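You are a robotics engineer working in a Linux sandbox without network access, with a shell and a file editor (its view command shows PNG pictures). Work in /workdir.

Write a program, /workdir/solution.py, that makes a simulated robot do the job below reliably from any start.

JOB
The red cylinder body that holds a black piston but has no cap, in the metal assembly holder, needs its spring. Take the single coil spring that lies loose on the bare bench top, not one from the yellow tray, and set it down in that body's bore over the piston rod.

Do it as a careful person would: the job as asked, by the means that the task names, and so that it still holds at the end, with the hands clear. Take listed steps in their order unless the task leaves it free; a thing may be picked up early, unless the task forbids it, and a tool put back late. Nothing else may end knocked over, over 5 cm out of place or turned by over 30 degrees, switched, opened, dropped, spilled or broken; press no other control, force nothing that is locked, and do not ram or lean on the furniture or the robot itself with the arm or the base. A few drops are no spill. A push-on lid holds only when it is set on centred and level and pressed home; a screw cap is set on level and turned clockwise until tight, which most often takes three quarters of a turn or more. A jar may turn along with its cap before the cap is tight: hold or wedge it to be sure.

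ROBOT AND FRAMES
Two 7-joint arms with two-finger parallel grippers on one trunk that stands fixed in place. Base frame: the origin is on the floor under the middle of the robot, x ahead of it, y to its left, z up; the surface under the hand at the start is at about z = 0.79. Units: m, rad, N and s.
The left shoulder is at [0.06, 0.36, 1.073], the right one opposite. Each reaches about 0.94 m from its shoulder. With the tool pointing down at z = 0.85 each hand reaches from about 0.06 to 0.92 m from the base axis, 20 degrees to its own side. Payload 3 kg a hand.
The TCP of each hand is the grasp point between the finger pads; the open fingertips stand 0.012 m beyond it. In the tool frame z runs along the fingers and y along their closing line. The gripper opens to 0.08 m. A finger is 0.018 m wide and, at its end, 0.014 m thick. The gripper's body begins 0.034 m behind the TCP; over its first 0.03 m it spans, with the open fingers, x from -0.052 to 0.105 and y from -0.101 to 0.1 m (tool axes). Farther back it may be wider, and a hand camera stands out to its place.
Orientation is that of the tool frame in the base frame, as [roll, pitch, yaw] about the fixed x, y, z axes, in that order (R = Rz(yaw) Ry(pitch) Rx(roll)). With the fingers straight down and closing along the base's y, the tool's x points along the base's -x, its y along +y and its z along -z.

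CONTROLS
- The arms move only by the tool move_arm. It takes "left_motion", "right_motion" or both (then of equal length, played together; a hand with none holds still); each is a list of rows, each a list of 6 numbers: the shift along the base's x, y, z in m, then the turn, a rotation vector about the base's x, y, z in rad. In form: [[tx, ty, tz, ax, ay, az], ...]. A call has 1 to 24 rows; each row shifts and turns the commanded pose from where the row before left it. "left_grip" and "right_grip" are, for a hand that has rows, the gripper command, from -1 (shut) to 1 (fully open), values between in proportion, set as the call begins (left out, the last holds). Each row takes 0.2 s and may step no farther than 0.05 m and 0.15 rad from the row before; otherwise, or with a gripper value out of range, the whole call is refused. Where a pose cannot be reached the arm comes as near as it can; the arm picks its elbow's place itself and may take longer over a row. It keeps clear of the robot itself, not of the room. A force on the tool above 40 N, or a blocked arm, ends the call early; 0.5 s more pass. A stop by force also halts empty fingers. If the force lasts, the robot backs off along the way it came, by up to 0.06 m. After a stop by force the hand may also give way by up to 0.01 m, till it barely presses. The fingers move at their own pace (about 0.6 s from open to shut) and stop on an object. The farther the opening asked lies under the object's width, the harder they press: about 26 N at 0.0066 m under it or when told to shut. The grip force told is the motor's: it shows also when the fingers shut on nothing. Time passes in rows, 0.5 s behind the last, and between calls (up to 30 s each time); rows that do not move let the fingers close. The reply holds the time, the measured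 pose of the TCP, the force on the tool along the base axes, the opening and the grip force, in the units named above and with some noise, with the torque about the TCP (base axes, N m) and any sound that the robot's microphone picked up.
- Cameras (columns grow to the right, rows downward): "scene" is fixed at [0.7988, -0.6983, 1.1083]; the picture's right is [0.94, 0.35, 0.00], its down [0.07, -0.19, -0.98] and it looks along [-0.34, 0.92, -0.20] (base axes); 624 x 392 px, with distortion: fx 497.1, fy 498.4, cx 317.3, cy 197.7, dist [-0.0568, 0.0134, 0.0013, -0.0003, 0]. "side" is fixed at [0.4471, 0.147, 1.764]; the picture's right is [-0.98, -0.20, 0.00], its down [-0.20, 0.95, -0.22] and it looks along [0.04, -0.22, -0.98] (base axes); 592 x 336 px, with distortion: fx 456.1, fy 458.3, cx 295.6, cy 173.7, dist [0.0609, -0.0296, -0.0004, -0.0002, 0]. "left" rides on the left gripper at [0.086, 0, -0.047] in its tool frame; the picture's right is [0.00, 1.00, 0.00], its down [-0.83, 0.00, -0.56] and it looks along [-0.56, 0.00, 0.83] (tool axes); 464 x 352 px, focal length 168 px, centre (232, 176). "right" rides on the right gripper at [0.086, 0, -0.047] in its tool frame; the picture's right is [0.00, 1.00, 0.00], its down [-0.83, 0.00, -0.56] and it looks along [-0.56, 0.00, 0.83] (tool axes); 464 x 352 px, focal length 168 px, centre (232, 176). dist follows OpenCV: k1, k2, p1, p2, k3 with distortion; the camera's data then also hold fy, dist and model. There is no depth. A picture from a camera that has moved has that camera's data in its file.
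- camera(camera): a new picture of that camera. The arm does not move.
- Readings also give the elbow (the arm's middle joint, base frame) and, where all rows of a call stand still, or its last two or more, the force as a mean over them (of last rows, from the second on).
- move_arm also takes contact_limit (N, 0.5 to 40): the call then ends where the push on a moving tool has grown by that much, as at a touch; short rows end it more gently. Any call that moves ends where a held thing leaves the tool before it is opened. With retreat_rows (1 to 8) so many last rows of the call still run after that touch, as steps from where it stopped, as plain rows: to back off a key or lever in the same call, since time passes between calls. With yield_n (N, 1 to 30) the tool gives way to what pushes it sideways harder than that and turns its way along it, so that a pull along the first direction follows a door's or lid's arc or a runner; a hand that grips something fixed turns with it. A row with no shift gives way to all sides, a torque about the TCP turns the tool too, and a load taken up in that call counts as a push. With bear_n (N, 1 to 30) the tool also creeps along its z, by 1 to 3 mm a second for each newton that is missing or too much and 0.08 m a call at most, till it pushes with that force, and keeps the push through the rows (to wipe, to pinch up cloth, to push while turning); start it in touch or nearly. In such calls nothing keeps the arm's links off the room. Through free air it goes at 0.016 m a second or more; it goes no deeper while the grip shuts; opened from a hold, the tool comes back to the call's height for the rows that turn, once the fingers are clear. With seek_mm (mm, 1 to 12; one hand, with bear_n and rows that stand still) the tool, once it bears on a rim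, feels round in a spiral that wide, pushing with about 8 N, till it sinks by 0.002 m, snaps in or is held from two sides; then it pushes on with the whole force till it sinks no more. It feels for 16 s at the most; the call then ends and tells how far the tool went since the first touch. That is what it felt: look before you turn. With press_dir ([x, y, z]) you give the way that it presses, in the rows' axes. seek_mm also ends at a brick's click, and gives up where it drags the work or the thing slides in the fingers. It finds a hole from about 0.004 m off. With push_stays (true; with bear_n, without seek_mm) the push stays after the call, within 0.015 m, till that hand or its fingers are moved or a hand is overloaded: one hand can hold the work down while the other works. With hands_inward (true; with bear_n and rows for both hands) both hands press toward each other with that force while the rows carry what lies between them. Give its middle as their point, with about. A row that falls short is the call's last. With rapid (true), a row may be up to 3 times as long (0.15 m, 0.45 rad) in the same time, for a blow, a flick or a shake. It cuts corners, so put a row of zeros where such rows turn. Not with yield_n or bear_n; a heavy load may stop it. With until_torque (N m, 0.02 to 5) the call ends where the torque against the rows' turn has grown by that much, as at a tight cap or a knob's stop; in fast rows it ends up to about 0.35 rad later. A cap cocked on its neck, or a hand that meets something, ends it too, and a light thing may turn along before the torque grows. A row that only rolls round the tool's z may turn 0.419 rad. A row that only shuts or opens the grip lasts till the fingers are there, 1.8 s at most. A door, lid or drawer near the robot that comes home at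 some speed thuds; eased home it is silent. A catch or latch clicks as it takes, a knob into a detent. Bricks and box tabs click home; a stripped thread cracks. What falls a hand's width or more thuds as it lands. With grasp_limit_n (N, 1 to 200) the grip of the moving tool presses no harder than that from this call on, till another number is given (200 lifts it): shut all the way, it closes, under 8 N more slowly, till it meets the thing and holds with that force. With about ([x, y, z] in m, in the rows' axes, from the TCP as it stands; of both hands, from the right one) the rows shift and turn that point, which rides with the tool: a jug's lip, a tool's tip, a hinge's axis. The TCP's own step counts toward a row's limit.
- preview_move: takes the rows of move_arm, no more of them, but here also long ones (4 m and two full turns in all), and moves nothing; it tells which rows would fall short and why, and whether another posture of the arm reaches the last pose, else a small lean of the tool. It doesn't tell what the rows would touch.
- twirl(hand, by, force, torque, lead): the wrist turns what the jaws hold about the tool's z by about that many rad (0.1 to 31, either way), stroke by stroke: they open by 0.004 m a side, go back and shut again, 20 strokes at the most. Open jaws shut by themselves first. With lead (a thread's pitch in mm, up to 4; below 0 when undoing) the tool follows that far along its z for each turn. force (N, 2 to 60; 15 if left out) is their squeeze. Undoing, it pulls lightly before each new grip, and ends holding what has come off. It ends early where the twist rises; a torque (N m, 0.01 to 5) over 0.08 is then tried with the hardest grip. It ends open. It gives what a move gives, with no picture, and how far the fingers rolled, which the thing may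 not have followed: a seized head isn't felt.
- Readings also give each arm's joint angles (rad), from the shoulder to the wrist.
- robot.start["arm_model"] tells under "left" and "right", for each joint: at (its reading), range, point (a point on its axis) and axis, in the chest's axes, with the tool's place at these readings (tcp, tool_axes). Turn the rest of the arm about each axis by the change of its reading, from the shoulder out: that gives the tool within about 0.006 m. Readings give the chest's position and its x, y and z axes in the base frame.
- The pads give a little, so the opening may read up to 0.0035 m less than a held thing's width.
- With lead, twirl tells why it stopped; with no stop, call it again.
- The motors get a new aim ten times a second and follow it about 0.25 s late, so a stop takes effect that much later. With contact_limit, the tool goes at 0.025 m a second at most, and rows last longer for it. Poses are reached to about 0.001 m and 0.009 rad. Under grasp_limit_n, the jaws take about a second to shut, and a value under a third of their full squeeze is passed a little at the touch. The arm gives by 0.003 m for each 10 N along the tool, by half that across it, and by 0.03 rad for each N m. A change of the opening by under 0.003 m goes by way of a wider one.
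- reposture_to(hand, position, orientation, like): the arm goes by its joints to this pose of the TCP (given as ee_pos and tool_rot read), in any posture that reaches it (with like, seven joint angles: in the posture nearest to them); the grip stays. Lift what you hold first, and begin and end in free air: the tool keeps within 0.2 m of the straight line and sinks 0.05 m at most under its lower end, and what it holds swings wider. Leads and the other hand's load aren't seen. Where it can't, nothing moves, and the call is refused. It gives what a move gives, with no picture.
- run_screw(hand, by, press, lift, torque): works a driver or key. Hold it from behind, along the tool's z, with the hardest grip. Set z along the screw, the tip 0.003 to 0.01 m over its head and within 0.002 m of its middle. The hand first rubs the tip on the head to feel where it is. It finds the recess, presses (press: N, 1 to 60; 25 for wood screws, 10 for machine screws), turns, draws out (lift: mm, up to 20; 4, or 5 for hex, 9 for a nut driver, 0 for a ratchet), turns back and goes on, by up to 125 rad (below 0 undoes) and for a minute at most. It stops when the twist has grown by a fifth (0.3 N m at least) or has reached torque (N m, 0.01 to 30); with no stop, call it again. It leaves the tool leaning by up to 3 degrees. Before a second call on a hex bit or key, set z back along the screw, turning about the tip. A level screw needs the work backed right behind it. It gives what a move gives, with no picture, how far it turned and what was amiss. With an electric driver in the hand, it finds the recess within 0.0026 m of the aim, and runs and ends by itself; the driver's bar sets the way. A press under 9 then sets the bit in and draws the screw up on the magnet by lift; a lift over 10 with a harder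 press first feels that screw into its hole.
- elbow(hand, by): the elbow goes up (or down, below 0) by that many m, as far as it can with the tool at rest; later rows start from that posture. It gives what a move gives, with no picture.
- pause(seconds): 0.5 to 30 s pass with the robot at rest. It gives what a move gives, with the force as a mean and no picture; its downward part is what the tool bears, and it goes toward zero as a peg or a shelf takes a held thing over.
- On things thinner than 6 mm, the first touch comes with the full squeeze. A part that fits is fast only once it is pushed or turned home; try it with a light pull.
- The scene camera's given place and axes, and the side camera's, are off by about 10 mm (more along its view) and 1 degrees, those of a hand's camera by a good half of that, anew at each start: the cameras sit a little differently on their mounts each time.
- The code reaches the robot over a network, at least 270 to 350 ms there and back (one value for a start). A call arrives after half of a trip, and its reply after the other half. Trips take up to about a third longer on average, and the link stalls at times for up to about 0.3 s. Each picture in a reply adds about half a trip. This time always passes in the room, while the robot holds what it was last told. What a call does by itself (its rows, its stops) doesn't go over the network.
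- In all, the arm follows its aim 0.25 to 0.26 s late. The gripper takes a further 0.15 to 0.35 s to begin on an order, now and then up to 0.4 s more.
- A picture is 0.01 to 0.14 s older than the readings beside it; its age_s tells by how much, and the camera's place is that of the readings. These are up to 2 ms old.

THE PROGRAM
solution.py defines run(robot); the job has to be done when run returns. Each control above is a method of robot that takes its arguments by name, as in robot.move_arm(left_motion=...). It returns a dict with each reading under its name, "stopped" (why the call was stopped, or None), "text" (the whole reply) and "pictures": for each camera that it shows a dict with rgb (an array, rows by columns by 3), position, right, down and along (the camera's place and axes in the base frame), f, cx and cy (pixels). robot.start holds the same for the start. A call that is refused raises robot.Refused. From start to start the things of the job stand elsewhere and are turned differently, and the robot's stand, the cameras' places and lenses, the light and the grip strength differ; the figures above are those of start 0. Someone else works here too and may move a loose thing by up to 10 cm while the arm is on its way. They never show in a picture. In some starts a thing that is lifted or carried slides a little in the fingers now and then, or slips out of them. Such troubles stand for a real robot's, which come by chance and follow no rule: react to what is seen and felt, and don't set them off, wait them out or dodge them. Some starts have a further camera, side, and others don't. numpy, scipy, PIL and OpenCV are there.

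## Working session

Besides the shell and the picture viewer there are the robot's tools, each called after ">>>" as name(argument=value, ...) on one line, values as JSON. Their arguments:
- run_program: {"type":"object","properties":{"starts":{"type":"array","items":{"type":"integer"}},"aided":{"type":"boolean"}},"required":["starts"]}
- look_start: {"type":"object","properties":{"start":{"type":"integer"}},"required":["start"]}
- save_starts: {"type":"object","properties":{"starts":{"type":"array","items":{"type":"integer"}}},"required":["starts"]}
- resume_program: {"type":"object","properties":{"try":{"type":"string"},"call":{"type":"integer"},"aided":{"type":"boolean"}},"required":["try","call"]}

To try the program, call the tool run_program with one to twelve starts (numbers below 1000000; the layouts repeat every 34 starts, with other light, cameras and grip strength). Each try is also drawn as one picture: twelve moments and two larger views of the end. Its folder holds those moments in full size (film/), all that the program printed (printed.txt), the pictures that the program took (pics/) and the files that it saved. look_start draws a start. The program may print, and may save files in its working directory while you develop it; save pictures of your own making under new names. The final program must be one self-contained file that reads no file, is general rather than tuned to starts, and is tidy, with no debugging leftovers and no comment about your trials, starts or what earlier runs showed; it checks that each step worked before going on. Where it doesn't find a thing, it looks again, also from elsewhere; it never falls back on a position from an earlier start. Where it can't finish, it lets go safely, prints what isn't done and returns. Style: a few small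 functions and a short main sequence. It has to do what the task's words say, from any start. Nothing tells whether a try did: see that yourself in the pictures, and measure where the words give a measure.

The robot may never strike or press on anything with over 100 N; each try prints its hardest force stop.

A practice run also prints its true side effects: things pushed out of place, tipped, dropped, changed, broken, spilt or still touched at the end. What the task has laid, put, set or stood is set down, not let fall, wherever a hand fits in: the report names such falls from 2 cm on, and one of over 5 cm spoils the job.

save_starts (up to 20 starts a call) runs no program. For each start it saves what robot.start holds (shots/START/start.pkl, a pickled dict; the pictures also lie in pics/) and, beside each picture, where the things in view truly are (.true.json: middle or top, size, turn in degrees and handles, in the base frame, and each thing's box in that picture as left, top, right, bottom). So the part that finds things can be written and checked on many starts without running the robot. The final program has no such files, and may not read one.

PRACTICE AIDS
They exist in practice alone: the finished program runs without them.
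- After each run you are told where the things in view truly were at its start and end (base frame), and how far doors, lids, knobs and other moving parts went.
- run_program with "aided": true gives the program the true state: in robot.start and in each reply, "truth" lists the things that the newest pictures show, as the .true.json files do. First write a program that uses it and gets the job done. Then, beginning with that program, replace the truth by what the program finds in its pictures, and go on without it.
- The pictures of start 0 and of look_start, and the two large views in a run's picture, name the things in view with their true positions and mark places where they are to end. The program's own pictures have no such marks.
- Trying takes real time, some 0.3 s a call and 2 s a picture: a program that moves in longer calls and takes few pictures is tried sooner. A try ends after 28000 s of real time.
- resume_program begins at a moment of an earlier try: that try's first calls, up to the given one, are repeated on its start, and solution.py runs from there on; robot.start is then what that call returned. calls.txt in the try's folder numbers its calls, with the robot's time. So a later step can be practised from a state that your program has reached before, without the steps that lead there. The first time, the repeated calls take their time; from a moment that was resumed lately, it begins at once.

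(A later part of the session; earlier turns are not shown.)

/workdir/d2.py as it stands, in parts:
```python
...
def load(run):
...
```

```bash
cd /workdir; wc -l sol.py; cat sol.py
```

```text
577 sol.py
"""Pick the loose coil spring off the bench and set it into the red cylinder body's bore.

The right hand does the whole job and finds everything with its own camera.
Lengths are in metres and angles in radians, in the base frame.
"""
from collections import namedtuple
from contextlib import suppress
from copy import copy

import cv2
import numpy as np
from numpy import radians
from numpy.linalg import norm
from scipy.ndimage import gaussian_filter, map_coordinates, maximum_filter, median_filter
from scipy.optimize import least_squares, minimize
from scipy.spatial.transform import Rotation

MM = 0.001
UP = np.array([0.0, 0.0, 1.0])

# The parts.
SPRING_RADIUS, SPRING_HALF = 8.1 * MM, 8.3 * MM
BORE_WALL_RADIUS, BORE_OVER_BENCH = 10.8 * MM, 49.5 * MM
ROUGH_BENCH, SAFE_Z = 0.79, 0.94

# The station, measured from the bench point under the bore.
DUCT_X, CONVEYOR_Y = -0.265, 0.31
BARE_LOW, BARE_HIGH = np.array([-0.541, -0.435]), np.array([DUCT_X, 0.249])
CLEAR_SPOT, BEFORE_DUCT = np.array([-0.39, 0.0, 0.0]), np.array([-0.32, 0.0, 0.0])
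CARRY_HEIGHT, BODY_LOOK_HEIGHT, CLOSE_LOOK_HEIGHT = 0.05, 0.115, 0.045

# The hand. A heading is the tool's x seen from above; a lean lifts its camera side.
SHOULDER = np.array([0.06, -0.36, 1.073])
LEFT_PARK = np.array([0.35, 0.5, 1.2])
LEAST_HEADING, FORWARD, LEAN = radians(150), radians(360), radians(28)
PICK_HEADINGS = radians(np.arange(210, 431, 5))
SIDEWAYS, LEAN_LOW, LEAN_HIGH = radians(270), radians(-20), radians(42)
AJAR, SHUT = -0.1, -1.0
GRIP_FORCE, TOUCH_FORCE = 20, 3
UPRIGHT_GRIP, LYING_GRIP = 22 * MM, 17 * MM

# Tool places, with heading and lean in degrees, from which the station is first seen.
OVERVIEWS = [((0.55, -0.15, 1.10), 180, 15), ((0.55, -0.12, 1.10), 225, 40), ((0.58, -0.12, 1.08), 270, 10),
             ((0.60, -0.12, 1.08), 315, 40), ((0.62, -0.10, 1.06), 360, 10), ((0.50, -0.08, 1.06), 360, 28),
             ((0.67, -0.08, 1.04), 360, 28)]
MORE_OVERVIEWS = [((0.62, 0.05, 1.12), 360, 35), ((0.65, -0.25, 1.14), 340, 25), ((0.60, -0.10, 1.16), 300, 35)]
# Camera places and tool heights in the station's measures, with heading and lean, for searching the bench.
BENCH_VIEWS = [((-0.37, -0.06, 0.22), 360, 10), ((-0.36, -0.02, 0.21), 360, 12),
               ((-0.31, -0.22, 0.17), 180, 28), ((-0.31, 0.08, 0.17), 180, 28),
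               ((-0.36, 0.02, 0.21), 360, 12), ((-0.36, -0.09, 0.22), 360, 10)]
# Steps along and across the heading, in mm, with which the spring feels for the bore.
FEELERS = [(0, 0), (1.6, 0), (-1.6, 0), (3.2, 0), (-3.2, 0), (0, 1.6), (0, -1.6),
           (4.8, 0), (-4.8, 0), (2, 2), (-2, 2), (2, -2), (-2, -2)]

Spring = namedtuple("Spring", "centre axis")  # axis: the heading of a lying spring, None if it stands


class Setback(Exception):
    """A step did not work; the job can be taken up again."""


class Unfinished(Exception):
    """The job cannot be finished."""


# ---------------------------------------------------------------- geometry

def ahead(angle):
    """Level unit vector(s) at this angle from the base's x."""
    return np.stack([np.cos(angle), np.sin(angle), np.zeros_like(angle)], -1)


def bearing(point):
    """The heading that points away from the shoulder at this place."""
    return FORWARD + np.arctan2(point[1] - SHOULDER[1], point[0] - SHOULDER[0])


def attitude(heading, lean):
    """The tool's axes, as columns."""
    x = np.cos(lean) * ahead(heading) + np.sin(lean) * UP
    z = np.sin(lean) * ahead(heading) - np.cos(lean) * UP
    return np.column_stack([x, np.cross(z, x), z])


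def at_height(point, z):
    return np.array([point[0], point[1], z])


def grid(centre, half_x, half_y, step):
    """Level grid of points round a centre."""
    x, y = np.meshgrid(np.arange(-half_x, half_x + step / 2, step),
                       np.arange(-half_y, half_y + step / 2, step), indexing="ij")
    return centre + np.stack([x, y, 0 * x], -1)


def best_place(score, trials):
    """The point with the highest score, refined from the best of the trial points."""
    trials = np.reshape(trials, (-1, 3))
    start = trials[score(trials).argmax()]
    free = np.eye(3)[np.ptp(trials, axis=0) > 0]
    simplex = np.vstack([np.zeros(len(free)), np.eye(len(free))]) * 0.5 * MM
    found = minimize(lambda step: -score(start + step @ free), simplex[0], method="Nelder-Mead",
                     options=dict(initial_simplex=simplex, xatol=0.02 * MM, fatol=1e-3))
    return start + found.x @ free


# ---------------------------------------------------------------- the camera

class View:
    """A picture of the hand camera, with the poses of the camera and the tool."""

    def __init__(self, picture, tcp, tool):
        self.place = np.array(picture["position"])
        self.axes = np.column_stack([picture["right"], picture["down"], picture["along"]])
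        self.lens = np.array([[picture["f"], 0, picture["cx"] - 0.5],
                              [0, picture["f"], picture["cy"] - 0.5], [0, 0, 1]])
        self.tcp, self.tool = tcp, tool
        self.rgb = np.asarray(picture["rgb"], np.float32)
        self.grey = np.log(self.rgb.mean(2) + 12)

    def corrected(self, mount):
        bias, shift, turn = mount
        self.place = self.place - bias + self.axes @ shift
        self.axes = self.axes @ Rotation.from_rotvec(turn).as_matrix()
        return self

    def pixels(self, points):
        seen = (points - self.place) @ self.axes @ self.lens.T
        return seen[..., :2] / np.maximum(seen[..., 2:], 1e-6)

    def finger_row(self):
        return self.pixels(self.tcp + self.tool @ [0.013, 0, 0.016])[1]

    def shows(self, points):
        """Which points lie in the picture, above the fingers."""
        column, row = np.moveaxis(self.pixels(points), -1, 0)
        return (column > 3) & (column < self.rgb.shape[1] - 4) & (row > 3) & (row < self.finger_row())

    def sample(self, image, points):
        return map_coordinates(image, np.moveaxis(self.pixels(points)[..., ::-1], -1, 0), order=1, mode="nearest")

    def rings(self, image, centres, radii):
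        """The image along level circles round the centres: [radius, ..., angle]."""
        spokes = ahead(np.linspace(0, 2 * np.pi, 48, endpoint=False))
        return np.array([self.sample(image, centres[..., None, :] + radius * spokes) for radius in radii])


def matched_rays(first, second):
    """Rays, in each camera's own axes, to spots of the station that both views show."""
    def from_level(view):
        return view.lens @ view.axes.T @ np.c_[np.eye(3)[:, :2], (ROUGH_BENCH + 0.02) * UP - view.place]

    def warped(image):
        return cv2.warpPerspective(image, across, image.shape[::-1], flags=cv2.INTER_CUBIC | cv2.WARP_INVERSE_MAP)

    def detail(grey):
        band = gaussian_filter(grey, 0.7) - gaussian_filter(grey, 6)
        return np.clip(128 + 40 * band / (np.sqrt(gaussian_filter(band ** 2, 8)) + 4), 0, 255).astype(np.uint8)

    across = from_level(second) @ np.linalg.inv(from_level(first))
    free = np.zeros(first.grey.shape, np.uint8)
    free[8:int(first.finger_row()) - 12, 8:-8] = 255
    one, two = first.rgb.mean(2), warped(second.rgb.mean(2))
    here = cv2.goodFeaturesToTrack(one, 400, 0.01, 5, mask=free * (warped(free) > 250))
    if here is None:
        return np.zeros((2, 0, 3))
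    one, two, flow = detail(one), detail(two), dict(winSize=(11, 11), maxLevel=2)
    there, found, error = cv2.calcOpticalFlowPyrLK(one, two, here, None, **flow)
    back, found_back, _ = cv2.calcOpticalFlowPyrLK(two, one, there, None, **flow)
    good = ((found & found_back) > 0) & (error < 14) & (norm(back - here, axis=2) < 0.3)
    pixels = np.array([here[good], cv2.perspectiveTransform(there, across)[good]])
    return np.insert(pixels, 2, 1, axis=2) @ np.linalg.inv(first.lens).T


def fit_mount(views):
    """How the camera truly sits on the hand, from the rays that must meet; None if they do not."""
    pairs = [(one, two, *matched_rays(one, two)) for k, one in enumerate(views) for two in views[k + 1:k + 4]]

    def misses(x):
        turn, pixels = Rotation.from_rotvec(x[3:]).as_matrix(), []
        for one, two, a, b in pairs:
            a, b = a @ (one.axes @ turn).T, b @ (two.axes @ turn).T
            base = two.place - one.place + (two.axes - one.axes) @ x[:3]
            slopes = np.c_[np.cross(base, b) @ one.axes[:, :2], np.cross(base, a) @ two.axes[:, :2]]
            pixels.append(one.lens[0, 0] * (a * np.cross(base, b)).sum(1) / norm(slopes, axis=1))
        return np.concatenate(pixels)

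    x = np.zeros(6)
    if len(misses(x)) < 200:
        return None
    for scale in (2, 0.25):
        x = least_squares(misses, x, loss="cauchy", f_scale=scale, x_scale=MM).x
    bias = np.linalg.lstsq(np.vstack([np.c_[np.diag([1, 1, 0]), view.tool] for view in views]),
                           np.concatenate([view.place - view.tcp for view in views]), rcond=None)[0][:3]
    return (bias, x[:3], x[3:]) if np.median(abs(misses(x))) < 0.5 else None


# ---------------------------------------------------------------- seeing the body

def spot_body(views):
    """Rough place of the low red ring with a black middle, or None."""
    points = grid(np.array([0.75, 0, ROUGH_BENCH + BORE_OVER_BENCH]), 0.3, 0.5, 2 * MM)
    radius = norm(grid(0 * UP, 0.034, 0.034, 2 * MM), axis=-1) / MM
    middle, rim, outside = (zone / zone.sum() for zone in (radius < 4.5, abs(radius - 15) < 3, abs(radius - 31) < 3))
    total = count = 0
    for view in views:
        redness = np.clip(2.5 * (view.rgb[..., 0] - view.rgb[..., 1:].max(2)) / (view.rgb[..., 0] + 30), 0, 1)
        brightness = view.rgb.max(2) / np.percentile(view.rgb, 90)
        ring = (cv2.filter2D(view.sample(redness, points), -1, rim - outside)
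                - cv2.filter2D(view.sample(brightness, points), -1, middle))
        total, count = total + ring * view.shows(points), count + view.shows(points)
    score = total / np.maximum(count, 2)
    return points.reshape(-1, 3)[score.argmax()] if score.max() > 0.5 else None


def fit_bore(views, rough):
    """Middle of the bore's mouth, from the bright top of its wall in close views, or None."""
    reds = [np.log(view.rgb[..., 0] + 12) for view in views]

    def score(centres):
        inner, wall, outer = np.concatenate([view.rings(red, centres, BORE_WALL_RADIUS + np.array([-2, 0, 2]) * MM)
                                             for view, red in zip(views, reds)], -1)
        return np.tanh(4 * (wall - np.maximum(inner, outer))).mean(-1)

    bore = best_place(score, [grid(rough + z * MM * UP, 8 * MM, 8 * MM, MM) for z in range(-8, 9, 2)])
    return bore if score(bore) > 0.3 else None


def steel_seen(view, bore):
    """How much bare steel shows inside the bore and on the red top round it."""
    steel = view.rgb[..., 1] - 0.4 * view.rgb[..., 0]
    scale = view.rings(view.rgb[..., 0], bore + 2.5 * MM * UP, [18.5 * MM]).mean()
    inside = view.rings(steel / scale, bore, np.arange(6, 9.6, 0.5) * MM).max(0)
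    round_it = view.rings(steel / scale, bore, np.arange(11.5, 16.1, 0.5) * MM).max(0)
    return np.median(inside), np.percentile(round_it, 90)


# ---------------------------------------------------------------- seeing the spring

def coil_places(view, origin, points, least):
    """Grid points on the bare bench where a spring-sized patch of curved or slanted wire shows, best first.

    The mixed derivative is blind to the bench's shading and to the station's straight edges and seams.
    """
    step = norm(points[0, 1] - points[0, 0])
    plan, blur = view.sample(view.grey, points), 0.9 * MM / step
    mixed, slope_x, slope_y = (gaussian_filter(plan, blur, order) * blur ** sum(order)
                               for order in ((1, 1), (1, 0), (0, 1)))
    wire = mixed ** 2 / (mixed ** 2 + 0.03 * (slope_x ** 2 + slope_y ** 2) + 0.004 ** 2)
    local = (points - origin)[..., :2]
    bare = ((local > BARE_LOW) & (local < BARE_HIGH)).all(-1) & view.shows(points)
    if not bare.any():
        return []
    disc = norm(grid(0 * UP, 16 * step, 16 * step, step), axis=-1) < 9.5 * MM
    score = cv2.filter2D((wire - np.median(wire[bare])) * bare, -1, disc / disc.sum())
    peaks = (score == maximum_filter(score, round(0.02 / step))) & (score > least)
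    NOTE("places", at=points[peaks], score=score[peaks])
    return list(points[peaks][np.argsort(-score[peaks])])


def fit_ring(view, rough):
    """Middle of an upright spring seen from above; its wire may be darker or brighter than the bench."""
    def score(centres):
        inner, wire, outer, far = view.rings(view.grey, centres, SPRING_RADIUS + np.array([-1, 0, 1, 2]) * 2.6 * MM)
        ridge = np.maximum(wire - np.maximum(inner, outer), np.minimum(inner, outer) - wire)
        return (np.tanh(10 * ridge) + np.tanh(10 * abs(wire - outer)) - np.tanh(10 * abs(outer - far))).mean(-1)

    return best_place(score, grid(rough, 4 * MM, 4 * MM, 0.5 * MM))


def read_spring(view, origin, guess):
    """The spring near a guess, seen from straight above: a ring if it stands, stripes if it lies. Or None."""
    points = grid(guess, 0.045, 0.045, 0.6 * MM)
    near = [place for place in coil_places(view, origin, points, 0.27) if norm(place - guess) < 0.03]
    if not near:
        return None
    ring = fit_ring(view, near[0])
    plan = view.sample(view.grey, points)
    plan -= median_filter(plan, (1, 75))
    fine, radius = abs(gaussian_filter(plan, 0.7) - gaussian_filter(plan, 2.5)), norm(points - ring, axis=-1)
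    filled = fine[radius < 5.5 * MM].mean() / fine[abs(radius - SPRING_RADIUS) < 1.5 * MM].mean()
    slope = gaussian_filter(plan, 0.8, (1, 0)) + 1j * gaussian_filter(plan, 0.8, (0, 1))
    stripes = (slope ** 2 / (abs(slope) ** 2 + 0.012 ** 2))[norm(points - near[0], axis=-1) < 10 * MM].mean()
    NOTE("read", ring=ring, blob=near[0], filled=filled, stripes=abs(stripes))
    if filled / 0.75 + abs(stripes) / 0.14 > 2:
        return Spring(near[0], np.angle(stripes) / 2)
    return Spring(ring, None)


# ---------------------------------------------------------------- the hand

class Hand:
    """The right hand: its readings, its moves and its camera."""

    def __init__(self, robot):
        self.robot = robot
        self.mount, self.camera_seat = np.zeros((3, 3)), None
        self.note(robot.start)

    def note(self, reply):
        self.tcp = np.array(reply["right_ee_pos"])
        self.tool = Rotation.from_euler("xyz", reply["right_tool_rot"]).as_matrix()
        self.heading = (np.arctan2(self.tool[1, 0], self.tool[0, 0]) - LEAST_HEADING) % (2 * np.pi) + LEAST_HEADING
        self.lean = np.arcsin(self.tool[2, 0])
        self.holds = 13 * MM < reply["right_finger_gap"] < 25 * MM

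    def play(self, rows, **options):
        """Run rows; False if they were stopped."""
        for first in range(0, len(rows), 24):
            reply = self.robot.move_arm(right_motion=np.asarray(rows[first:first + 24], float).tolist(), **options)
            self.note(reply)
            if reply["stopped"]:
                return False
        return True

    def move(self, point, heading=None, lean=None, step=0.04, **options):
        """Go straight to a point, and to a heading and lean if given; False if the move was stopped."""
        start = np.array([self.heading, self.lean])
        goal = start if heading is None else np.array([heading, lean])
        count = int(np.ceil(max(1, norm(point - self.tcp) / step, norm(goal - start) / 0.12)))
        tools = [self.tool] + [attitude(*angles) for angles in np.linspace(start, goal, count + 1)[1:]]
        turns = [Rotation.from_matrix(new @ old.T).as_rotvec() for old, new in zip(tools, tools[1:])]
        return self.play([[*(point - self.tcp) / count, *turn] for turn in turns], **options)

    def go(self, point, heading=None, lean=None, **options):
        """Move through free air, and make sure of getting there with what is held."""
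        held = self.holds
        arrived = self.move(point, heading, lean, **options) and norm(point - self.tcp) < 0.015
        if held and not self.holds:
            raise Setback("the spring left the fingers")
        if not arrived:
            raise Setback("the hand was stopped on its way")

    def travel(self, point, heading, lean):
        """Go to a pose by way of the safe height, unless it is close by."""
        far = norm((point - self.tcp)[:2]) > 0.08 or abs(heading - self.heading) + abs(lean - self.lean) > 0.3
        if far and self.tcp[2] < SAFE_Z - 0.01:
            self.go(at_height(self.tcp, SAFE_Z))
        if far and point[2] < SAFE_Z:
            self.go(at_height(point, SAFE_Z), heading, lean)
        self.go(point, heading, lean)

    def lower(self, point, tolerance):
        """Sink to a point in short steps, keeping right over it, or as far as the first touch."""
        for steps_left in range(20, 0, -1):
            miss = point - self.tcp
            if abs(miss[2]) < 0.8 * MM:
                break
            on_line = norm(miss[:2]) < max(tolerance, -0.1 * miss[2]) or steps_left < 7
            sink = max(miss[2], min(-6 * MM, miss[2] / 2)) if on_line else 0
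            if not self.play([[*0.35 * miss[:2], sink / 2, 0, 0, 0]] * 2, contact_limit=TOUCH_FORCE):
                break

    def grip(self, opening):
        self.play([[0] * 6], right_grip=opening, grasp_limit_n=GRIP_FORCE)

    def let_go(self):
        self.grip(AJAR)
        self.go(self.tcp + 0.04 * UP, step=0.01)

    def look(self):
        picture = self.robot.camera(camera="right")["pictures"]["right"]
        return View(picture, self.tcp, self.tool).corrected(self.mount)

    def look_from(self, place, heading, lean):
        """Take a picture with the camera straight over a place and the tool at that place's height."""
        self.travel(at_height(place - attitude(heading, lean) @ self.camera_seat, place[2]), heading, lean)
        return self.look()


# ---------------------------------------------------------------- the job

def park_left(robot):
    step = (LEFT_PARK - robot.start["left_ee_pos"]) / 16
    reply = robot.move_arm(left_motion=[[*step.tolist(), 0, 0, 0]] * 16)
    if norm(LEFT_PARK - reply["left_ee_pos"]) > 0.1:
        raise Unfinished("the left hand could not be taken out of the way")


def find_body(hand):
    """Look round the station, learn the camera's seat on the hand, and find the red body roughly."""
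    views = []
    for poses in (OVERVIEWS, MORE_OVERVIEWS, OVERVIEWS[::-1]):
        for point, heading, lean in poses:
            hand.go(np.array(point), radians(heading), radians(lean))
            views.append(hand.look())
        mount = fit_mount(views)
        if mount is None:
            continue
        fixed = [copy(view).corrected(mount) for view in views]
        body = spot_body(fixed)
        if body is not None:
            hand.mount = mount
            hand.camera_seat = np.mean([(view.place - view.tcp) @ view.tool for view in fixed], 0)
            return body
    raise Unfinished("the red body with the black piston was not found")


def bore_views(hand, bore):
    """Pictures of the body from beyond it, from above and from before it."""
    heading, above = bearing(bore), bore + (BODY_LOOK_HEIGHT - BORE_OVER_BENCH) * UP
    return [hand.look_from(above + shift * ahead(heading), heading, LEAN) for shift in (0.045, 0, -0.045)]


def measure_bore(hand, rough):
    for sideways in (0, 0.01, -0.01):
        bore = fit_bore(bore_views(hand, rough + [0, sideways, 0]), rough)
        if bore is not None:
            return bore
    raise Unfinished("the body's bore could not be made out")


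def finger_reach(heading):
    """How far the open fingers stand out from the grasp point toward the cable duct."""
    return 14 * MM * abs(np.cos(heading)) + 32 * MM * abs(np.sin(heading))


def pick_heading(centre, origin, headings=PICK_HEADINGS):
    """Of these headings, the one that the arm reaches well and that keeps the hand off the station."""
    x, y = (centre - origin)[:2]
    wrist = centre - 0.175 * ahead(headings)
    faults = [0.33 - norm((wrist - SHOULDER)[:, :2], axis=1), 0.2 - wrist[:, 0], 0.1 * (headings - bearing(centre)),
              x + 0.1 * abs(np.sin(headings)) - DUCT_X, 3 * (x + finger_reach(headings) - DUCT_X),
              y + 0.1 * abs(np.cos(headings)) - CONVEYOR_Y]
    return headings[(np.maximum(faults, 0).sum(0) + 0.003 * abs(headings - FORWARD)).argmin()]


def inspect(hand, origin, guess):
    """Look straight down on a place until the spring is seen at rest there, or None."""
    heading, before = pick_heading(guess, origin), None
    for _ in range(6):
        view = hand.look_from(at_height(guess, origin[2] + CLOSE_LOOK_HEIGHT), heading, LEAN)
        spring = read_spring(view, origin, guess)
        if spring is None:
            return None
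        if before and (spring.axis is None) == (before.axis is None) and norm(spring.centre - before.centre) < 2 * MM:
            return spring._replace(centre=(spring.centre + before.centre) / 2)
        before = spring if norm((spring.centre - view.place)[:2]) < 6 * MM else None
        guess = spring.centre
    return None


def find_spring(hand, origin):
    """Search the bare bench from several sides and check each likely place from close by."""
    points = grid(origin + [*(BARE_LOW + BARE_HIGH) / 2, SPRING_HALF], *(BARE_HIGH - BARE_LOW) / 2 + 0.02, MM)
    checked = []
    for place, heading, lean in BENCH_VIEWS:
        with suppress(Setback):
            view = hand.look_from(origin + place, radians(heading), radians(lean))
            guesses = [guess for guess in coil_places(view, origin, points, 0.18)
                       if all(norm(guess - spot) > 0.012 for spot in checked)]
            checked += guesses[:1]
            if guesses and (spring := inspect(hand, origin, guesses[0])):
                return spring
    return None


def grasp(hand, point, heading, lean):
    """Come down from above with the fingers ajar, and shut them on the spring."""
    hand.travel(point + 0.038 * UP, heading, lean)
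    hand.lower(point, 1.2 * MM)
    if hand.tcp[2] > point[2] + 3.5 * MM:
        raise Setback("the fingers touched something on the way down to the spring")
    hand.grip(SHUT)
    if not hand.holds:
        raise Setback("the fingers did not catch the spring")


def pick_up(hand, origin, centre, heading, lean, height):
    """Take the spring from the bench; gives the place of its foot in the tool's axes."""
    shy_of_duct = np.clip(centre[0] + finger_reach(heading) + 2 * MM - origin[0] - DUCT_X, 0, 7 * MM)
    grasp(hand, at_height(centre - [shy_of_duct, 0, 0], origin[2] + height), heading, lean)
    return (at_height(centre, origin[2]) - hand.tcp) @ hand.tool * [1, 0, 1]


def carry_low(hand, spot, heading, lean):
    """Take the held spring to a spot on the bare bench, low enough that it could not fall far."""
    hand.go(at_height(hand.tcp, spot[2] + CARRY_HEIGHT), step=0.02)
    hand.go(spot + CARRY_HEIGHT * UP, heading, lean, step=0.02)


def put_down(hand, origin, heading, lean):
    """Set the held spring on the clear middle of the bench and let go."""
    spot = origin + CLEAR_SPOT
    carry_low(hand, spot, heading, lean)
    hand.go(spot + 0.03 * UP)
    hand.move(spot + 0.016 * UP, step=2 * MM, contact_limit=2)
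    hand.let_go()


def stand_up(hand, origin, spring):
    """Lay a lying spring out in the clear or, once it is there, tip it onto its end."""
    off_x, off_y = abs(spring.centre - origin - CLEAR_SPOT)[:2]
    if off_x < 0.025 and off_y < 0.05 and abs(np.sin(spring.axis - SIDEWAYS)) < 0.4:
        heading = SIDEWAYS + np.arctan(np.tan(spring.axis - SIDEWAYS))
        pick_up(hand, origin, spring.centre + 4 * MM * ahead(heading), heading, LEAN_LOW, LYING_GRIP)
        put_down(hand, origin, SIDEWAYS, LEAN_HIGH)
    else:
        heading = pick_heading(spring.centre, origin, spring.axis + radians([270, 360, 450]))
        pick_up(hand, origin, spring.centre, heading, LEAN, LYING_GRIP)
        put_down(hand, origin, SIDEWAYS if abs(np.cos(heading - spring.axis)) > 0.5 else FORWARD, LEAN)


def bring_into_bore(hand, bore, foot):
    """Take the spring to the bore by the shortest way over the station, and feel its foot in."""
    heading = bearing(bore)
    mouth = bore - attitude(heading, LEAN) @ foot
    carry_low(hand, bore - BORE_OVER_BENCH * UP + BEFORE_DUCT, heading, LEAN)
    hand.go(at_height(hand.tcp, mouth[2] + 0.04))
    hand.go(mouth + 0.02 * UP, heading, LEAN)
    for along, across in FEELERS:
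        aim = mouth + (along * ahead(heading) + across * ahead(heading + np.pi / 2)) * MM
        hand.lower(aim - 3.2 * MM * UP, 0.6 * MM)
        NOTE("feel", step=(along, across), depth=(mouth - hand.tcp) * 1000)
        if not hand.holds:
            raise Setback("the spring left the fingers")
        if hand.tcp[2] < mouth[2] - 1.3 * MM:
            return
        hand.go(hand.tcp + 3 * MM * UP)
    raise Setback("the spring did not go into the bore")


def check_seated(hand, bore):
    """Whether a ring of steel lies in the bore. A spring that is left on top of the body is taken off again."""
    inside, on_top = np.transpose([steel_seen(view, bore) for view in bore_views(hand, bore)])
    NOTE("seated", inside=inside, on_top=on_top)
    if np.median(on_top) > 0.17:
        grasp(hand, bore + 20 * MM * UP, bearing(bore), LEAN)
        raise Setback("the spring stayed on top of the body")
    return inside.min() > 0.08


def free_hand(hand, origin):
    """Put down whatever is held, lift the hand clear and open the fingers."""
    if hand.holds:
        with suppress(Setback):
            hand.travel(origin + CLEAR_SPOT + CARRY_HEIGHT * UP, SIDEWAYS, LEAN)
            put_down(hand, origin, SIDEWAYS, LEAN)
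    hand.move(at_height(hand.tcp, max(hand.tcp[2], SAFE_Z)))
    if not hand.holds:
        hand.grip(AJAR)


def fit_spring(hand, bore):
    """Bring the spring from the bench into the bore, starting over where a step fails."""
    origin = bore - BORE_OVER_BENCH * UP
    for _ in range(12):
        try:
            spring = find_spring(hand, origin)
            if spring and spring.axis is not None:
                stand_up(hand, origin, spring)
                continue
            if spring:
                foot = pick_up(hand, origin, spring.centre, pick_heading(spring.centre, origin), LEAN, UPRIGHT_GRIP)
                bring_into_bore(hand, bore, foot)
                hand.let_go()
            if check_seated(hand, bore):
                return
            if not spring:
                raise Unfinished("the spring is neither on the bare bench nor in the bore")
        except Setback as setback:
            print("Starting over:", setback)
        finally:
            free_hand(hand, origin)
    raise Unfinished("the spring could not be brought into the bore")


def run(robot):
    hand = Hand(robot)
    try:
        park_left(robot)
        hand.grip(AJAR)
        bore = measure_bore(hand, find_body(hand))
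        fit_spring(hand, bore)
        print("Done: the spring sits in the bore, over the piston rod.")
    except (Setback, Unfinished, robot.Refused) as reason:
        print("Not done: the spring is not set in the bore;", reason)
```

```bash
cd /workdir; cat dev_drop.py; cat devlog.py; cat tr.py; cat rep.py; ls runs | tail -20
```

```text
def tspring(hand):
    t=[t for t in hand.robot.last['truth'] if t['name']=='coil spring']
    return (np.array(t[0]['centre']),t[0]['tilt']) if t else (None,None)
_bib=bring_into_bore;_su=stand_up;ST=dict(n=0)
def stand_up(hand,o,s):
    c,t=tspring(hand);print(' lying',((c-o)*1000).round()[:2],t,'err',((s.centre-c)*1000).round(1)[:2],'axis',round(np.degrees(s.axis)),end=' ')
    _su(hand,o,s);print('->',tspring(hand)[1])
def bring_into_bore(hand,bore,foot):
    ST['n']+=1
    if ST['n']>3: return _bib(hand,bore,foot)
    o=bore-BORE_OVER_BENCH*UP;rs=np.random.RandomState(int(abs(hand.mount[1][2])*1e7)%1000+ST['n'])
    p=o+[rs.uniform(-.45,-.31),rs.uniform(-.3,.15),0] if ST['n']<3 else o+BEFORE_DUCT
    carry_low(hand,p,FORWARD,LEAN);hand.go(at_height(hand.tcp,o[2]+rs.uniform(.06,.11)))
    d=ahead(rs.uniform(-1.8,1.8))*rs.uniform(.005,.02)
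    if ST['n']==3: d=np.array([.006,0,0])
    hand.play([[*d,0,0,0]]*4,right_grip=AJAR)
    raise Setback('dropped')


import pickle,sys
np.set_printoptions(precision=4,suppress=True,linewidth=200)
LOG=[]
def NOTE(tag,**kw):
    LOG.append(('note',tag,kw))
class Tap:
    def __init__(s,r): s.r=r;s.start=r.start;s.Refused=r.Refused;s.last=r.start
    def __getattr__(s,n):
        def f(**kw):
            r=getattr(s.r,n)(**kw);s.last={**s.last,**r};fr=sys._getframe(1);st=[]
            while fr and fr.f_code.co_name!='run': st.append(fr.f_code.co_name);fr=fr.f_back
            LOG.append((n,'/'.join(st[::-1]),kw,r));return r
        return f
_run=run;_fm=fit_mount;_fb=fit_bore
def fit_mount(v):
    m=_fm(v);NOTE('mount',m=m);return m
def fit_bore(v,r):
    m=_fb(v,r);NOTE('bore',m=m);return m
def run(robot):
    t=Tap(robot)
    try: _run(t)
    finally: pickle.dump((robot.start,LOG),open('log2.pkl','wb'))
import pickle,sys,numpy as np
from scipy.spatial.transform import Rotation as Ro
np.set_printoptions(precision=3,suppress=True,linewidth=200)
def trace(run,a=0,b=999):
    st,log=pickle.load(open(run+'/log2.pkl','rb'));n=0
    for e in log:
        if e[0]=='note':
            if a<=n<=b: print('     *',e[1],{k:np.round(v,3).tolist() if v is not None else None for k,v in e[2].items()})
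            continue
        n+=1
        if not a<=n<=b: continue
        r=e[3];w=e[1].replace('fit_spring/','').replace('/go/move/play','').replace('/play','')
        if e[0]=='camera':
            print(n,'cam',[(t['centre'],t['tilt']) for t in r.get('truth',[]) if t['name']=='coil spring']);continue
        R=Ro.from_euler('xyz',r['right_tool_rot']).as_matrix()
        print(n,r['clock'],w,np.array(r['right_ee_pos']).round(4).tolist(),round(np.degrees(np.arctan2(R[1,0],R[0,0]))),round(np.degrees(np.arcsin(R[2,0]))),r['right_finger_gap'],(r['stopped'] or '')[:75],r['right_ft_force'] if r['stopped'] else '')
if __name__=='__main__': trace(sys.argv[1],*map(int,sys.argv[2:]))
import pickle,sys,glob,numpy as np
np.set_printoptions(precision=2,suppress=True,linewidth=220)
for run in sorted(sum([glob.glob(f'runs/{a}*') for a in sys.argv[1:]],[])):
    st,log=pickle.load(open(run+'/log2.pkl','rb'));o=[];n=0
    for e in log:
        if e[0]=='note':
            k=e[2]
            if e[1]=='bore': b=k['m'];o.append(f"bore {(np.array([(b[0]-.0225+.025)%.05-.025,(b[1]-.005+.025)%.05-.025,b[2]-.8395])*1000).round(1) if b is not None else None}")
            if e[1]=='feel': o.append(f"feel{k['step']}{k['depth'].round(1)}")
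            if e[1]=='seated': o.append(f"in{k['inside']} top{k['on_top']}")
            if e[1]=='read': o.append('r%.1f'%(k['filled']/.75+k['stripes']/.14))
            if e[1]=='places': o.append('p'+str(np.sort(k['score'])[::-1][:2]))
        else:
            n+=1;r=e[3]
            if r['stopped']: o.append(f"<{n} {e[1].split('/')[1][:9]} {r['stopped'].split(':')[1][1:30]} {np.round(r['right_ee_pos'],3).tolist()}>")
    print(run[5:],' '.join(o))
015_start28
015_start29
016_start32
016_start33
016_start36
016_start40
016_start43
016_start46
016_start49
016_start51
016_start55
016_start56
016_start57
016_start65
017_start37
017_start45
017_start48
017_start59
017_start63
017_start67
```

```bash
cd /workdir; cat runs/017_start37/printed.txt | head -30; python tr.py runs/017_start37 | awk 'length>0' | cut -c1-190 | tail -75
```

```text
Starting over: dropped
Starting over: dropped
Starting over: the hand was stopped on its way
Starting over: the hand was stopped on its way
Starting over: the hand was stopped on its way
Starting over: the hand was stopped on its way
Starting over: the hand was stopped on its way
Starting over: the hand was stopped on its way
Starting over: the hand was stopped on its way
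Starting over: the hand was stopped on its way
Starting over: the hand was stopped on its way
Starting over: the hand was stopped on its way
Not done: the spring is not set in the bore; the spring could not be brought into the bore
78 119.0 check_seated/bore_views/look_from/travel [0.3757, -0.2764, 0.9185] 0 28 0.0356  
79 120.2 free_hand/move [0.3757, -0.2764, 0.9184] 0 28 0.0356  
80 121.3 free_hand/grip [0.3757, -0.2764, 0.9184] 0 28 0.0356  
81 122.4 find_spring/look_from/travel [0.3757, -0.2764, 0.9185] 0 28 0.0356  
82 123.5 find_spring/look_from/travel [0.3757, -0.2764, 0.9185] 0 28 0.0356  
83 124.6 find_spring/look_from/travel [0.3757, -0.2764, 0.9185] 0 28 0.0356  
84 125.7 find_spring/look_from/travel [0.3757, -0.2764, 0.9184] 0 28 0.0356  
85 126.8 find_spring/look_from/travel [0.3757, -0.2764, 0.9185] 0 28 0.0356  
86 127.8 find_spring/look_from/travel [0.3757, -0.2764, 0.9185] 0 28 0.0356  
87 128.9 check_seated/bore_views/look_from/travel [0.3757, -0.2764, 0.9185] 0 28 0.0356  
88 130.1 free_hand/move [0.3757, -0.2764, 0.9185] 0 28 0.0356  
89 131.2 free_hand/grip [0.3757, -0.2764, 0.9185] 0 28 0.0356  
90 132.3 find_spring/look_from/travel [0.3757, -0.2764, 0.9185] 0 28 0.0356  
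91 133.4 find_spring/look_from/travel [0.3757, -0.2764, 0.9184] 0 28 0.0356  
92 134.5 find_spring/look_from/travel [0.3757, -0.2764, 0.9185] 0 28 0.0356  
93 135.6 find_spring/look_from/travel [0.3757, -0.2764, 0.9185] 0 28 0.0356  
94 136.7 find_spring/look_from/travel [0.3757, -0.2764, 0.9185] 0 28 0.0356  
95 137.8 find_spring/look_from/travel [0.3757, -0.2764, 0.9185] 0 28 0.0356  
96 138.9 check_seated/bore_views/look_from/travel [0.3757, -0.2764, 0.9184] 0 28 0.0356  
97 140.0 free_hand/move [0.3757, -0.2764, 0.9185] 0 28 0.0356  
98 141.1 free_hand/grip [0.3757, -0.2764, 0.9185] 0 28 0.0356  
99 142.2 find_spring/look_from/travel [0.3757, -0.2764, 0.9185] 0 28 0.0356  
100 143.3 find_spring/look_from/travel [0.3757, -0.2764, 0.9185] 0 28 0.0356  
101 144.3 find_spring/look_from/travel [0.3757, -0.2764, 0.9185] 0 28 0.0356  
102 145.5 find_spring/look_from/travel [0.3757, -0.2764, 0.9184] 0 28 0.0356  
103 146.5 find_spring/look_from/travel [0.3757, -0.2764, 0.9185] 0 28 0.0356  
104 147.6 find_spring/look_from/travel [0.3757, -0.2764, 0.9185] 0 28 0.0356  
105 148.7 check_seated/bore_views/look_from/travel [0.3757, -0.2764, 0.9185] 0 28 0.0356  
106 149.8 free_hand/move [0.3757, -0.2764, 0.9185] 0 28 0.0356  
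107 150.9 free_hand/grip [0.3757, -0.2764, 0.9185] 0 28 0.0356  
108 152.1 find_spring/look_from/travel [0.3757, -0.2764, 0.9185] 0 28 0.0356  
109 153.2 find_spring/look_from/travel [0.3757, -0.2764, 0.9184] 0 28 0.0356  
110 154.3 find_spring/look_from/travel [0.3757, -0.2764, 0.9185] 0 28 0.0356  
111 155.4 find_spring/look_from/travel [0.3757, -0.2764, 0.9185] 0 28 0.0356  
112 156.4 find_spring/look_from/travel [0.3757, -0.2764, 0.9185] 0 28 0.0356  
113 157.5 find_spring/look_from/travel [0.3757, -0.2764, 0.9185] 0 28 0.0356  
114 158.6 check_seated/bore_views/look_from/travel [0.3757, -0.2764, 0.9185] 0 28 0.0356  
115 159.7 free_hand/move [0.3757, -0.2764, 0.9185] 0 28 0.0356  
116 160.8 free_hand/grip [0.3757, -0.2764, 0.9185] 0 28 0.0356  
117 161.9 find_spring/look_from/travel [0.3757, -0.2764, 0.9185] 0 28 0.0356  
118 163.0 find_spring/look_from/travel [0.3757, -0.2764, 0.9184] 0 28 0.0356  
119 164.0 find_spring/look_from/travel [0.3757, -0.2764, 0.9185] 0 28 0.0356  
120 165.1 find_spring/look_from/travel [0.3757, -0.2764, 0.9185] 0 28 0.0356  
121 166.4 find_spring/look_from/travel [0.3757, -0.2764, 0.9185] 0 28 0.0356  
122 167.4 find_spring/look_from/travel [0.3757, -0.2764, 0.9185] 0 28 0.0356  
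123 168.6 check_seated/bore_views/look_from/travel [0.3757, -0.2764, 0.9185] 0 28 0.0356  
124 169.6 free_hand/move [0.3757, -0.2764, 0.9185] 0 28 0.0356  
125 170.7 free_hand/grip [0.3757, -0.2764, 0.9185] 0 28 0.0356  
126 171.9 find_spring/look_from/travel [0.3757, -0.2764, 0.9185] 0 28 0.0356  
127 173.0 find_spring/look_from/travel [0.3757, -0.2764, 0.9185] 0 28 0.0356  
128 174.1 find_spring/look_from/travel [0.3757, -0.2764, 0.9185] 0 28 0.0356  
129 175.2 find_spring/look_from/travel [0.3757, -0.2764, 0.9185] 0 28 0.0356  
130 176.3 find_spring/look_from/travel [0.3757, -0.2764, 0.9185] 0 28 0.0356  
131 177.4 find_spring/look_from/travel [0.3757, -0.2764, 0.9185] 0 28 0.0356  
132 178.5 check_seated/bore_views/look_from/travel [0.3757, -0.2764, 0.9185] 0 28 0.0356  
133 179.6 free_hand/move [0.3757, -0.2764, 0.9185] 0 28 0.0356  
134 180.7 free_hand/grip [0.3757, -0.2764, 0.9185] 0 28 0.0356  
135 181.8 find_spring/look_from/travel [0.3757, -0.2764, 0.9185] 0 28 0.0356  
136 182.9 find_spring/look_from/travel [0.3757, -0.2764, 0.9185] 0 28 0.0356  
137 184.0 find_spring/look_from/travel [0.3757, -0.2764, 0.9184] 0 28 0.0356  
138 185.1 find_spring/look_from/travel [0.3757, -0.2764, 0.9185] 0 28 0.0356  
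139 186.2 find_spring/look_from/travel [0.3757, -0.2764, 0.9185] 0 28 0.0356  
140 187.2 find_spring/look_from/travel [0.3757, -0.2764, 0.9185] 0 28 0.0356  
141 188.3 check_seated/bore_views/look_from/travel [0.3757, -0.2764, 0.9185] 0 28 0.0356  
142 189.4 free_hand/move [0.3757, -0.2764, 0.9184] 0 28 0.0356  
143 190.5 free_hand/grip [0.3757, -0.2764, 0.9185] 0 28 0.0356  
144 191.6 find_spring/look_from/travel [0.3757, -0.2764, 0.9185] 0 28 0.0356  
145 192.7 find_spring/look_from/travel [0.3757, -0.2764, 0.9185] 0 28 0.0356  
146 193.8 find_spring/look_from/travel [0.3757, -0.2764, 0.9185] 0 28 0.0356  
147 194.9 find_spring/look_from/travel [0.3757, -0.2764, 0.9184] 0 28 0.0356  
148 195.9 find_spring/look_from/travel [0.3757, -0.2764, 0.9185] 0 28 0.0356  
149 197.0 find_spring/look_from/travel [0.3757, -0.2764, 0.9185] 0 28 0.0356  
150 198.1 check_seated/bore_views/look_from/travel [0.3757, -0.2764, 0.9185] 0 28 0.0356  
151 199.2 free_hand/move [0.3757, -0.2764, 0.9185] 0 28 0.0356  
152 200.3 free_hand/grip [0.3757, -0.2764, 0.9184] 0 28 0.0356  
```

```bash
cd /workdir; python - <<'E'
import pickle,numpy as np
np.set_printoptions(precision=3,suppress=True,linewidth=200)
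for run in ['017_start37','017_start45','017_start59']:
    st,log=pickle.load(open(f'runs/{run}/log2.pkl','rb'));n=0;L=[e for e in log if e[0]!='note']
    P=[np.array(e[3].get('right_ee_pos',[0,0,0])) for e in L]
    # find first stuck
    k=next(i for i in range(30,len(L)-4) if all(L[j][0]=='move_arm' for j in range(i,i+4)) and np.ptp(P[i:i+4],axis=0).max()<.0015 and 'travel' in L[i+1][1] and 'travel' in L[i+2][1])
    print(run,k)
    for i in range(k-6,k+3):
        e=L[i]
        if e[0]=='camera': print(i,'cam');continue
        r=e[3];print(i,e[1][11:70],P[i],np.round(r['right_tool_rot'],2),np.array(r['right_joint angles']),r['right_elbow'],r['stopped'],len(e[2]['right_motion']))
    print(L[k+1][3]['text'][:900])
    print(L[k+1][2])
print([ (j['range']) for j in st['arm_model']['right']['joints']] if 'joints' in st['arm_model']['right'] else st['arm_model']['right'])
E
```

```text
017_start37 61
55 pick_up/grasp/grip/play [ 0.466 -0.205  0.812] [-3.14 -0.49 -0.44] [-1.59  -0.548  2.117  2.747 -0.211 -0.155 -1.836] [0.133, -0.1622, 1.3206] stopped in row 1 (right hand): the held thing left the tool; the commanded pose is now the measured one 1
56 bring_into_bore/carry_low/go/move/play [ 0.467 -0.204  0.84 ] [ 3.14 -0.49 -0.44] [-1.443 -0.473  1.96   2.768 -0.22  -0.077 -1.868] [0.1171, -0.1802, 1.3401] None 2
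57 bring_into_bore/carry_low/go/move/play [ 0.334 -0.241  0.84 ] [-3.14 -0.49  0.  ] [-2.133  0.138  2.386  2.932 -2.278  0.267 -0.663] [0.1154, -0.3771, 1.393] None 7
58 bring_into_bore/go/move/play [ 0.333 -0.241  0.87 ] [-3.14 -0.49  0.  ] [-2.492  0.276  2.686  3.002 -2.033  0.225 -0.97 ] [0.0717, -0.3995, 1.3949] None 1
59 bring_into_bore/play [ 0.375 -0.276  0.871] [ 3.14 -0.48  0.  ] [-2.332  0.208  2.356  2.894 -2.142  0.176 -1.033] [0.0972, -0.4062, 1.3953] None 4
60 free_hand/move/play [ 0.376 -0.276  0.918] [ 3.14 -0.49  0.  ] [-2.8    0.41   2.766  3.032 -1.569  0.126 -1.648] [0.0176, -0.4083, 1.3953] None 2
61 free_hand/grip/play [ 0.376 -0.276  0.918] [ 3.14 -0.49  0.  ] [-2.798  0.412  2.765  3.032 -1.571  0.127 -1.644] [0.0176, -0.4083, 1.3953] None 1
62 find_spring/look_from/travel/go/move/play [ 0.376 -0.276  0.918] [ 3.14 -0.49  0.  ] [-2.798  0.412  2.765  3.032 -1.571  0.127 -1.644] [0.0176, -0.4083, 1.3953] None 1
63 find_spring/look_from/travel/go/move/play [ 0.376 -0.276  0.918] [ 3.14 -0.49  0.  ] [-2.798  0.412  2.765  3.032 -1.571  0.127 -1.644] [0.0176, -0.4083, 1.3953] None 1
clock: 102.4
left_ee_pos: [0.3508, 0.4981, 1.1988]
left_tool_rot: [3.141, 0.0, -3.142]
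left_ft_force: [0.4, 0.1, 0.3]
left_wrist_torque: [0.03, 0.01, -0.02]
left_finger_gap: 0.0799
left_finger_force: 0.0
left_joint angles: [0.058, -0.815, -0.344, 2.41, -0.248, 1.518, -0.169]
left_elbow: [-0.1139, 0.3966, 1.3461]
right_ee_pos: [0.3757, -0.2764, 0.9185]
right_tool_rot: [3.141, -0.49, 0.002]
right_ft_force: [-0.6, -0.2, 0.3]
right_wrist_torque: [-0.01, -0.02, -0.01]
right_finger_gap: 0.0356
right_finger_force: 0.0
right_joint angles: [-2.798, 0.412, 2.765, 3.032, -1.571, 0.127, -1.644]
right_elbow: [0.0176, -0.4083, 1.3953]
right hand out of reach, approached as far as the arm can: row 1 (row 1: joint 4 at its end (1 is at the shoulder); short by 0.022 m and 0.0 rad)
right joints allow a turn about the tool's z of: [3.665, -1.92]
chest position: [0.0001, 0.0, 1.073]
chest axes: [[1.0, 0.0, 
{'right_motion': [[0.0, 0.0, 0.021499999999999964, 0.0005229166902126826, 1.0458347747806035e-06, 0.0002789181220737966]]}
017_start45 67
61 pick_up/grasp/grip/play [0.431 0.007 0.812] [-3.14 -0.49  0.01] [-1.443 -0.593  2.32   2.485 -0.171 -0.049 -1.948] [0.091, -0.1279, 1.3084] None 1
62 bring_into_bore/carry_low/go/move/play [0.431 0.006 0.839] [-3.14 -0.49  0.01] [-1.367 -0.52   2.232  2.51  -0.194  0.009 -1.96 ] [0.0811, -0.1505, 1.3217] None 2
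63 bring_into_bore/carry_low/go/move/play [ 0.381 -0.183  0.843] [-3.14 -0.49  0.  ] [-1.175 -0.414  1.831  3.019 -0.199 -0.375 -2.189] [0.0751, -0.1936, 1.3505] None 10
64 bring_into_bore/go/move/play [ 0.381 -0.183  0.865] [ 3.14 -0.48 -0.  ] [-0.89  -0.389  1.489  3.026 -0.358 -0.264 -2.103] [0.0525, -0.2205, 1.3671] None 1
65 bring_into_bore/play [ 0.38  -0.188  0.865] [ 3.14 -0.48 -0.  ] [-0.89  -0.391  1.477  3.037 -0.365 -0.274 -2.11 ] [0.0533, -0.2206, 1.3674] None 4
66 free_hand/move/play [ 0.38  -0.188  0.865] [ 3.14 -0.48 -0.  ] [-0.89  -0.391  1.477  3.037 -0.365 -0.274 -2.11 ] [0.0533, -0.2206, 1.3674] None 2
67 free_hand/grip/play [ 0.38  -0.188  0.865] [ 3.14 -0.48 -0.  ] [-0.89  -0.391  1.477  3.037 -0.365 -0.274 -2.11 ] [0.0533, -0.2206, 1.3674] None 1
68 find_spring/look_from/travel/go/move/play [ 0.38  -0.188  0.865] [ 3.14 -0.48 -0.  ] [-0.89  -0.391  1.477  3.037 -0.365 -0.274 -2.11 ] [0.0533, -0.2206, 1.3674] None 2
69 find_spring/look_from/travel/go/move/play [ 0.38  -0.188  0.865] [ 3.14 -0.48 -0.  ] [-0.89  -0.391  1.477  3.037 -0.365 -0.274 -2.11 ] [0.0533, -0.2206, 1.3674] None 2
clock: 99.9
left_ee_pos: [0.3496, 0.4991, 1.2012]
left_tool_rot: [-3.141, 0.0, -3.141]
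left_ft_force: [0.1, 0.4, -0.7]
left_wrist_torque: [-0.02, -0.02, 0.01]
left_finger_gap: 0.0798
left_finger_force: 0.1
left_joint angles: [-0.08, -0.787, -0.253, 2.409, -0.18, 1.504, -0.25]
left_elbow: [-0.1087, 0.3684, 1.3512]
right_ee_pos: [0.3801, -0.1879, 0.8651]
right_tool_rot: [3.138, -0.485, -0.001]
right_ft_force: [0.3, -0.2, 0.4]
right_wrist_torque: [0.0, -0.02, -0.02]
right_finger_gap: 0.0357
right_finger_force: 0.0
right_joint angles: [-0.89, -0.391, 1.477, 3.037, -0.365, -0.274, -2.11]
right_elbow: [0.0533, -0.2206, 1.3674]
right hand out of reach, approached as far as the arm can: row 1 (row 1: the arm would meet the robot's body; short by 0.037 m and 0.0 rad)
right joints allow a turn about the tool's z of: [4.014, 0.0]
chest position: [0.0001, 0.0001, 1.0732]
chest axes: [[1.0, 0.0, 0.0]
{'right_motion': [[0.0, 0.0, 0.03744999999999998, 0.0031783290425498097, -3.1783301018388446e-06, 0.0016749251361652462], [0.0, 0.0, 0.03744999999999998, 0.0, 0.0, 0.0]]}Traceback (most recent call last):
  File "<stdin>", line 7, in <module>
StopIteration
```

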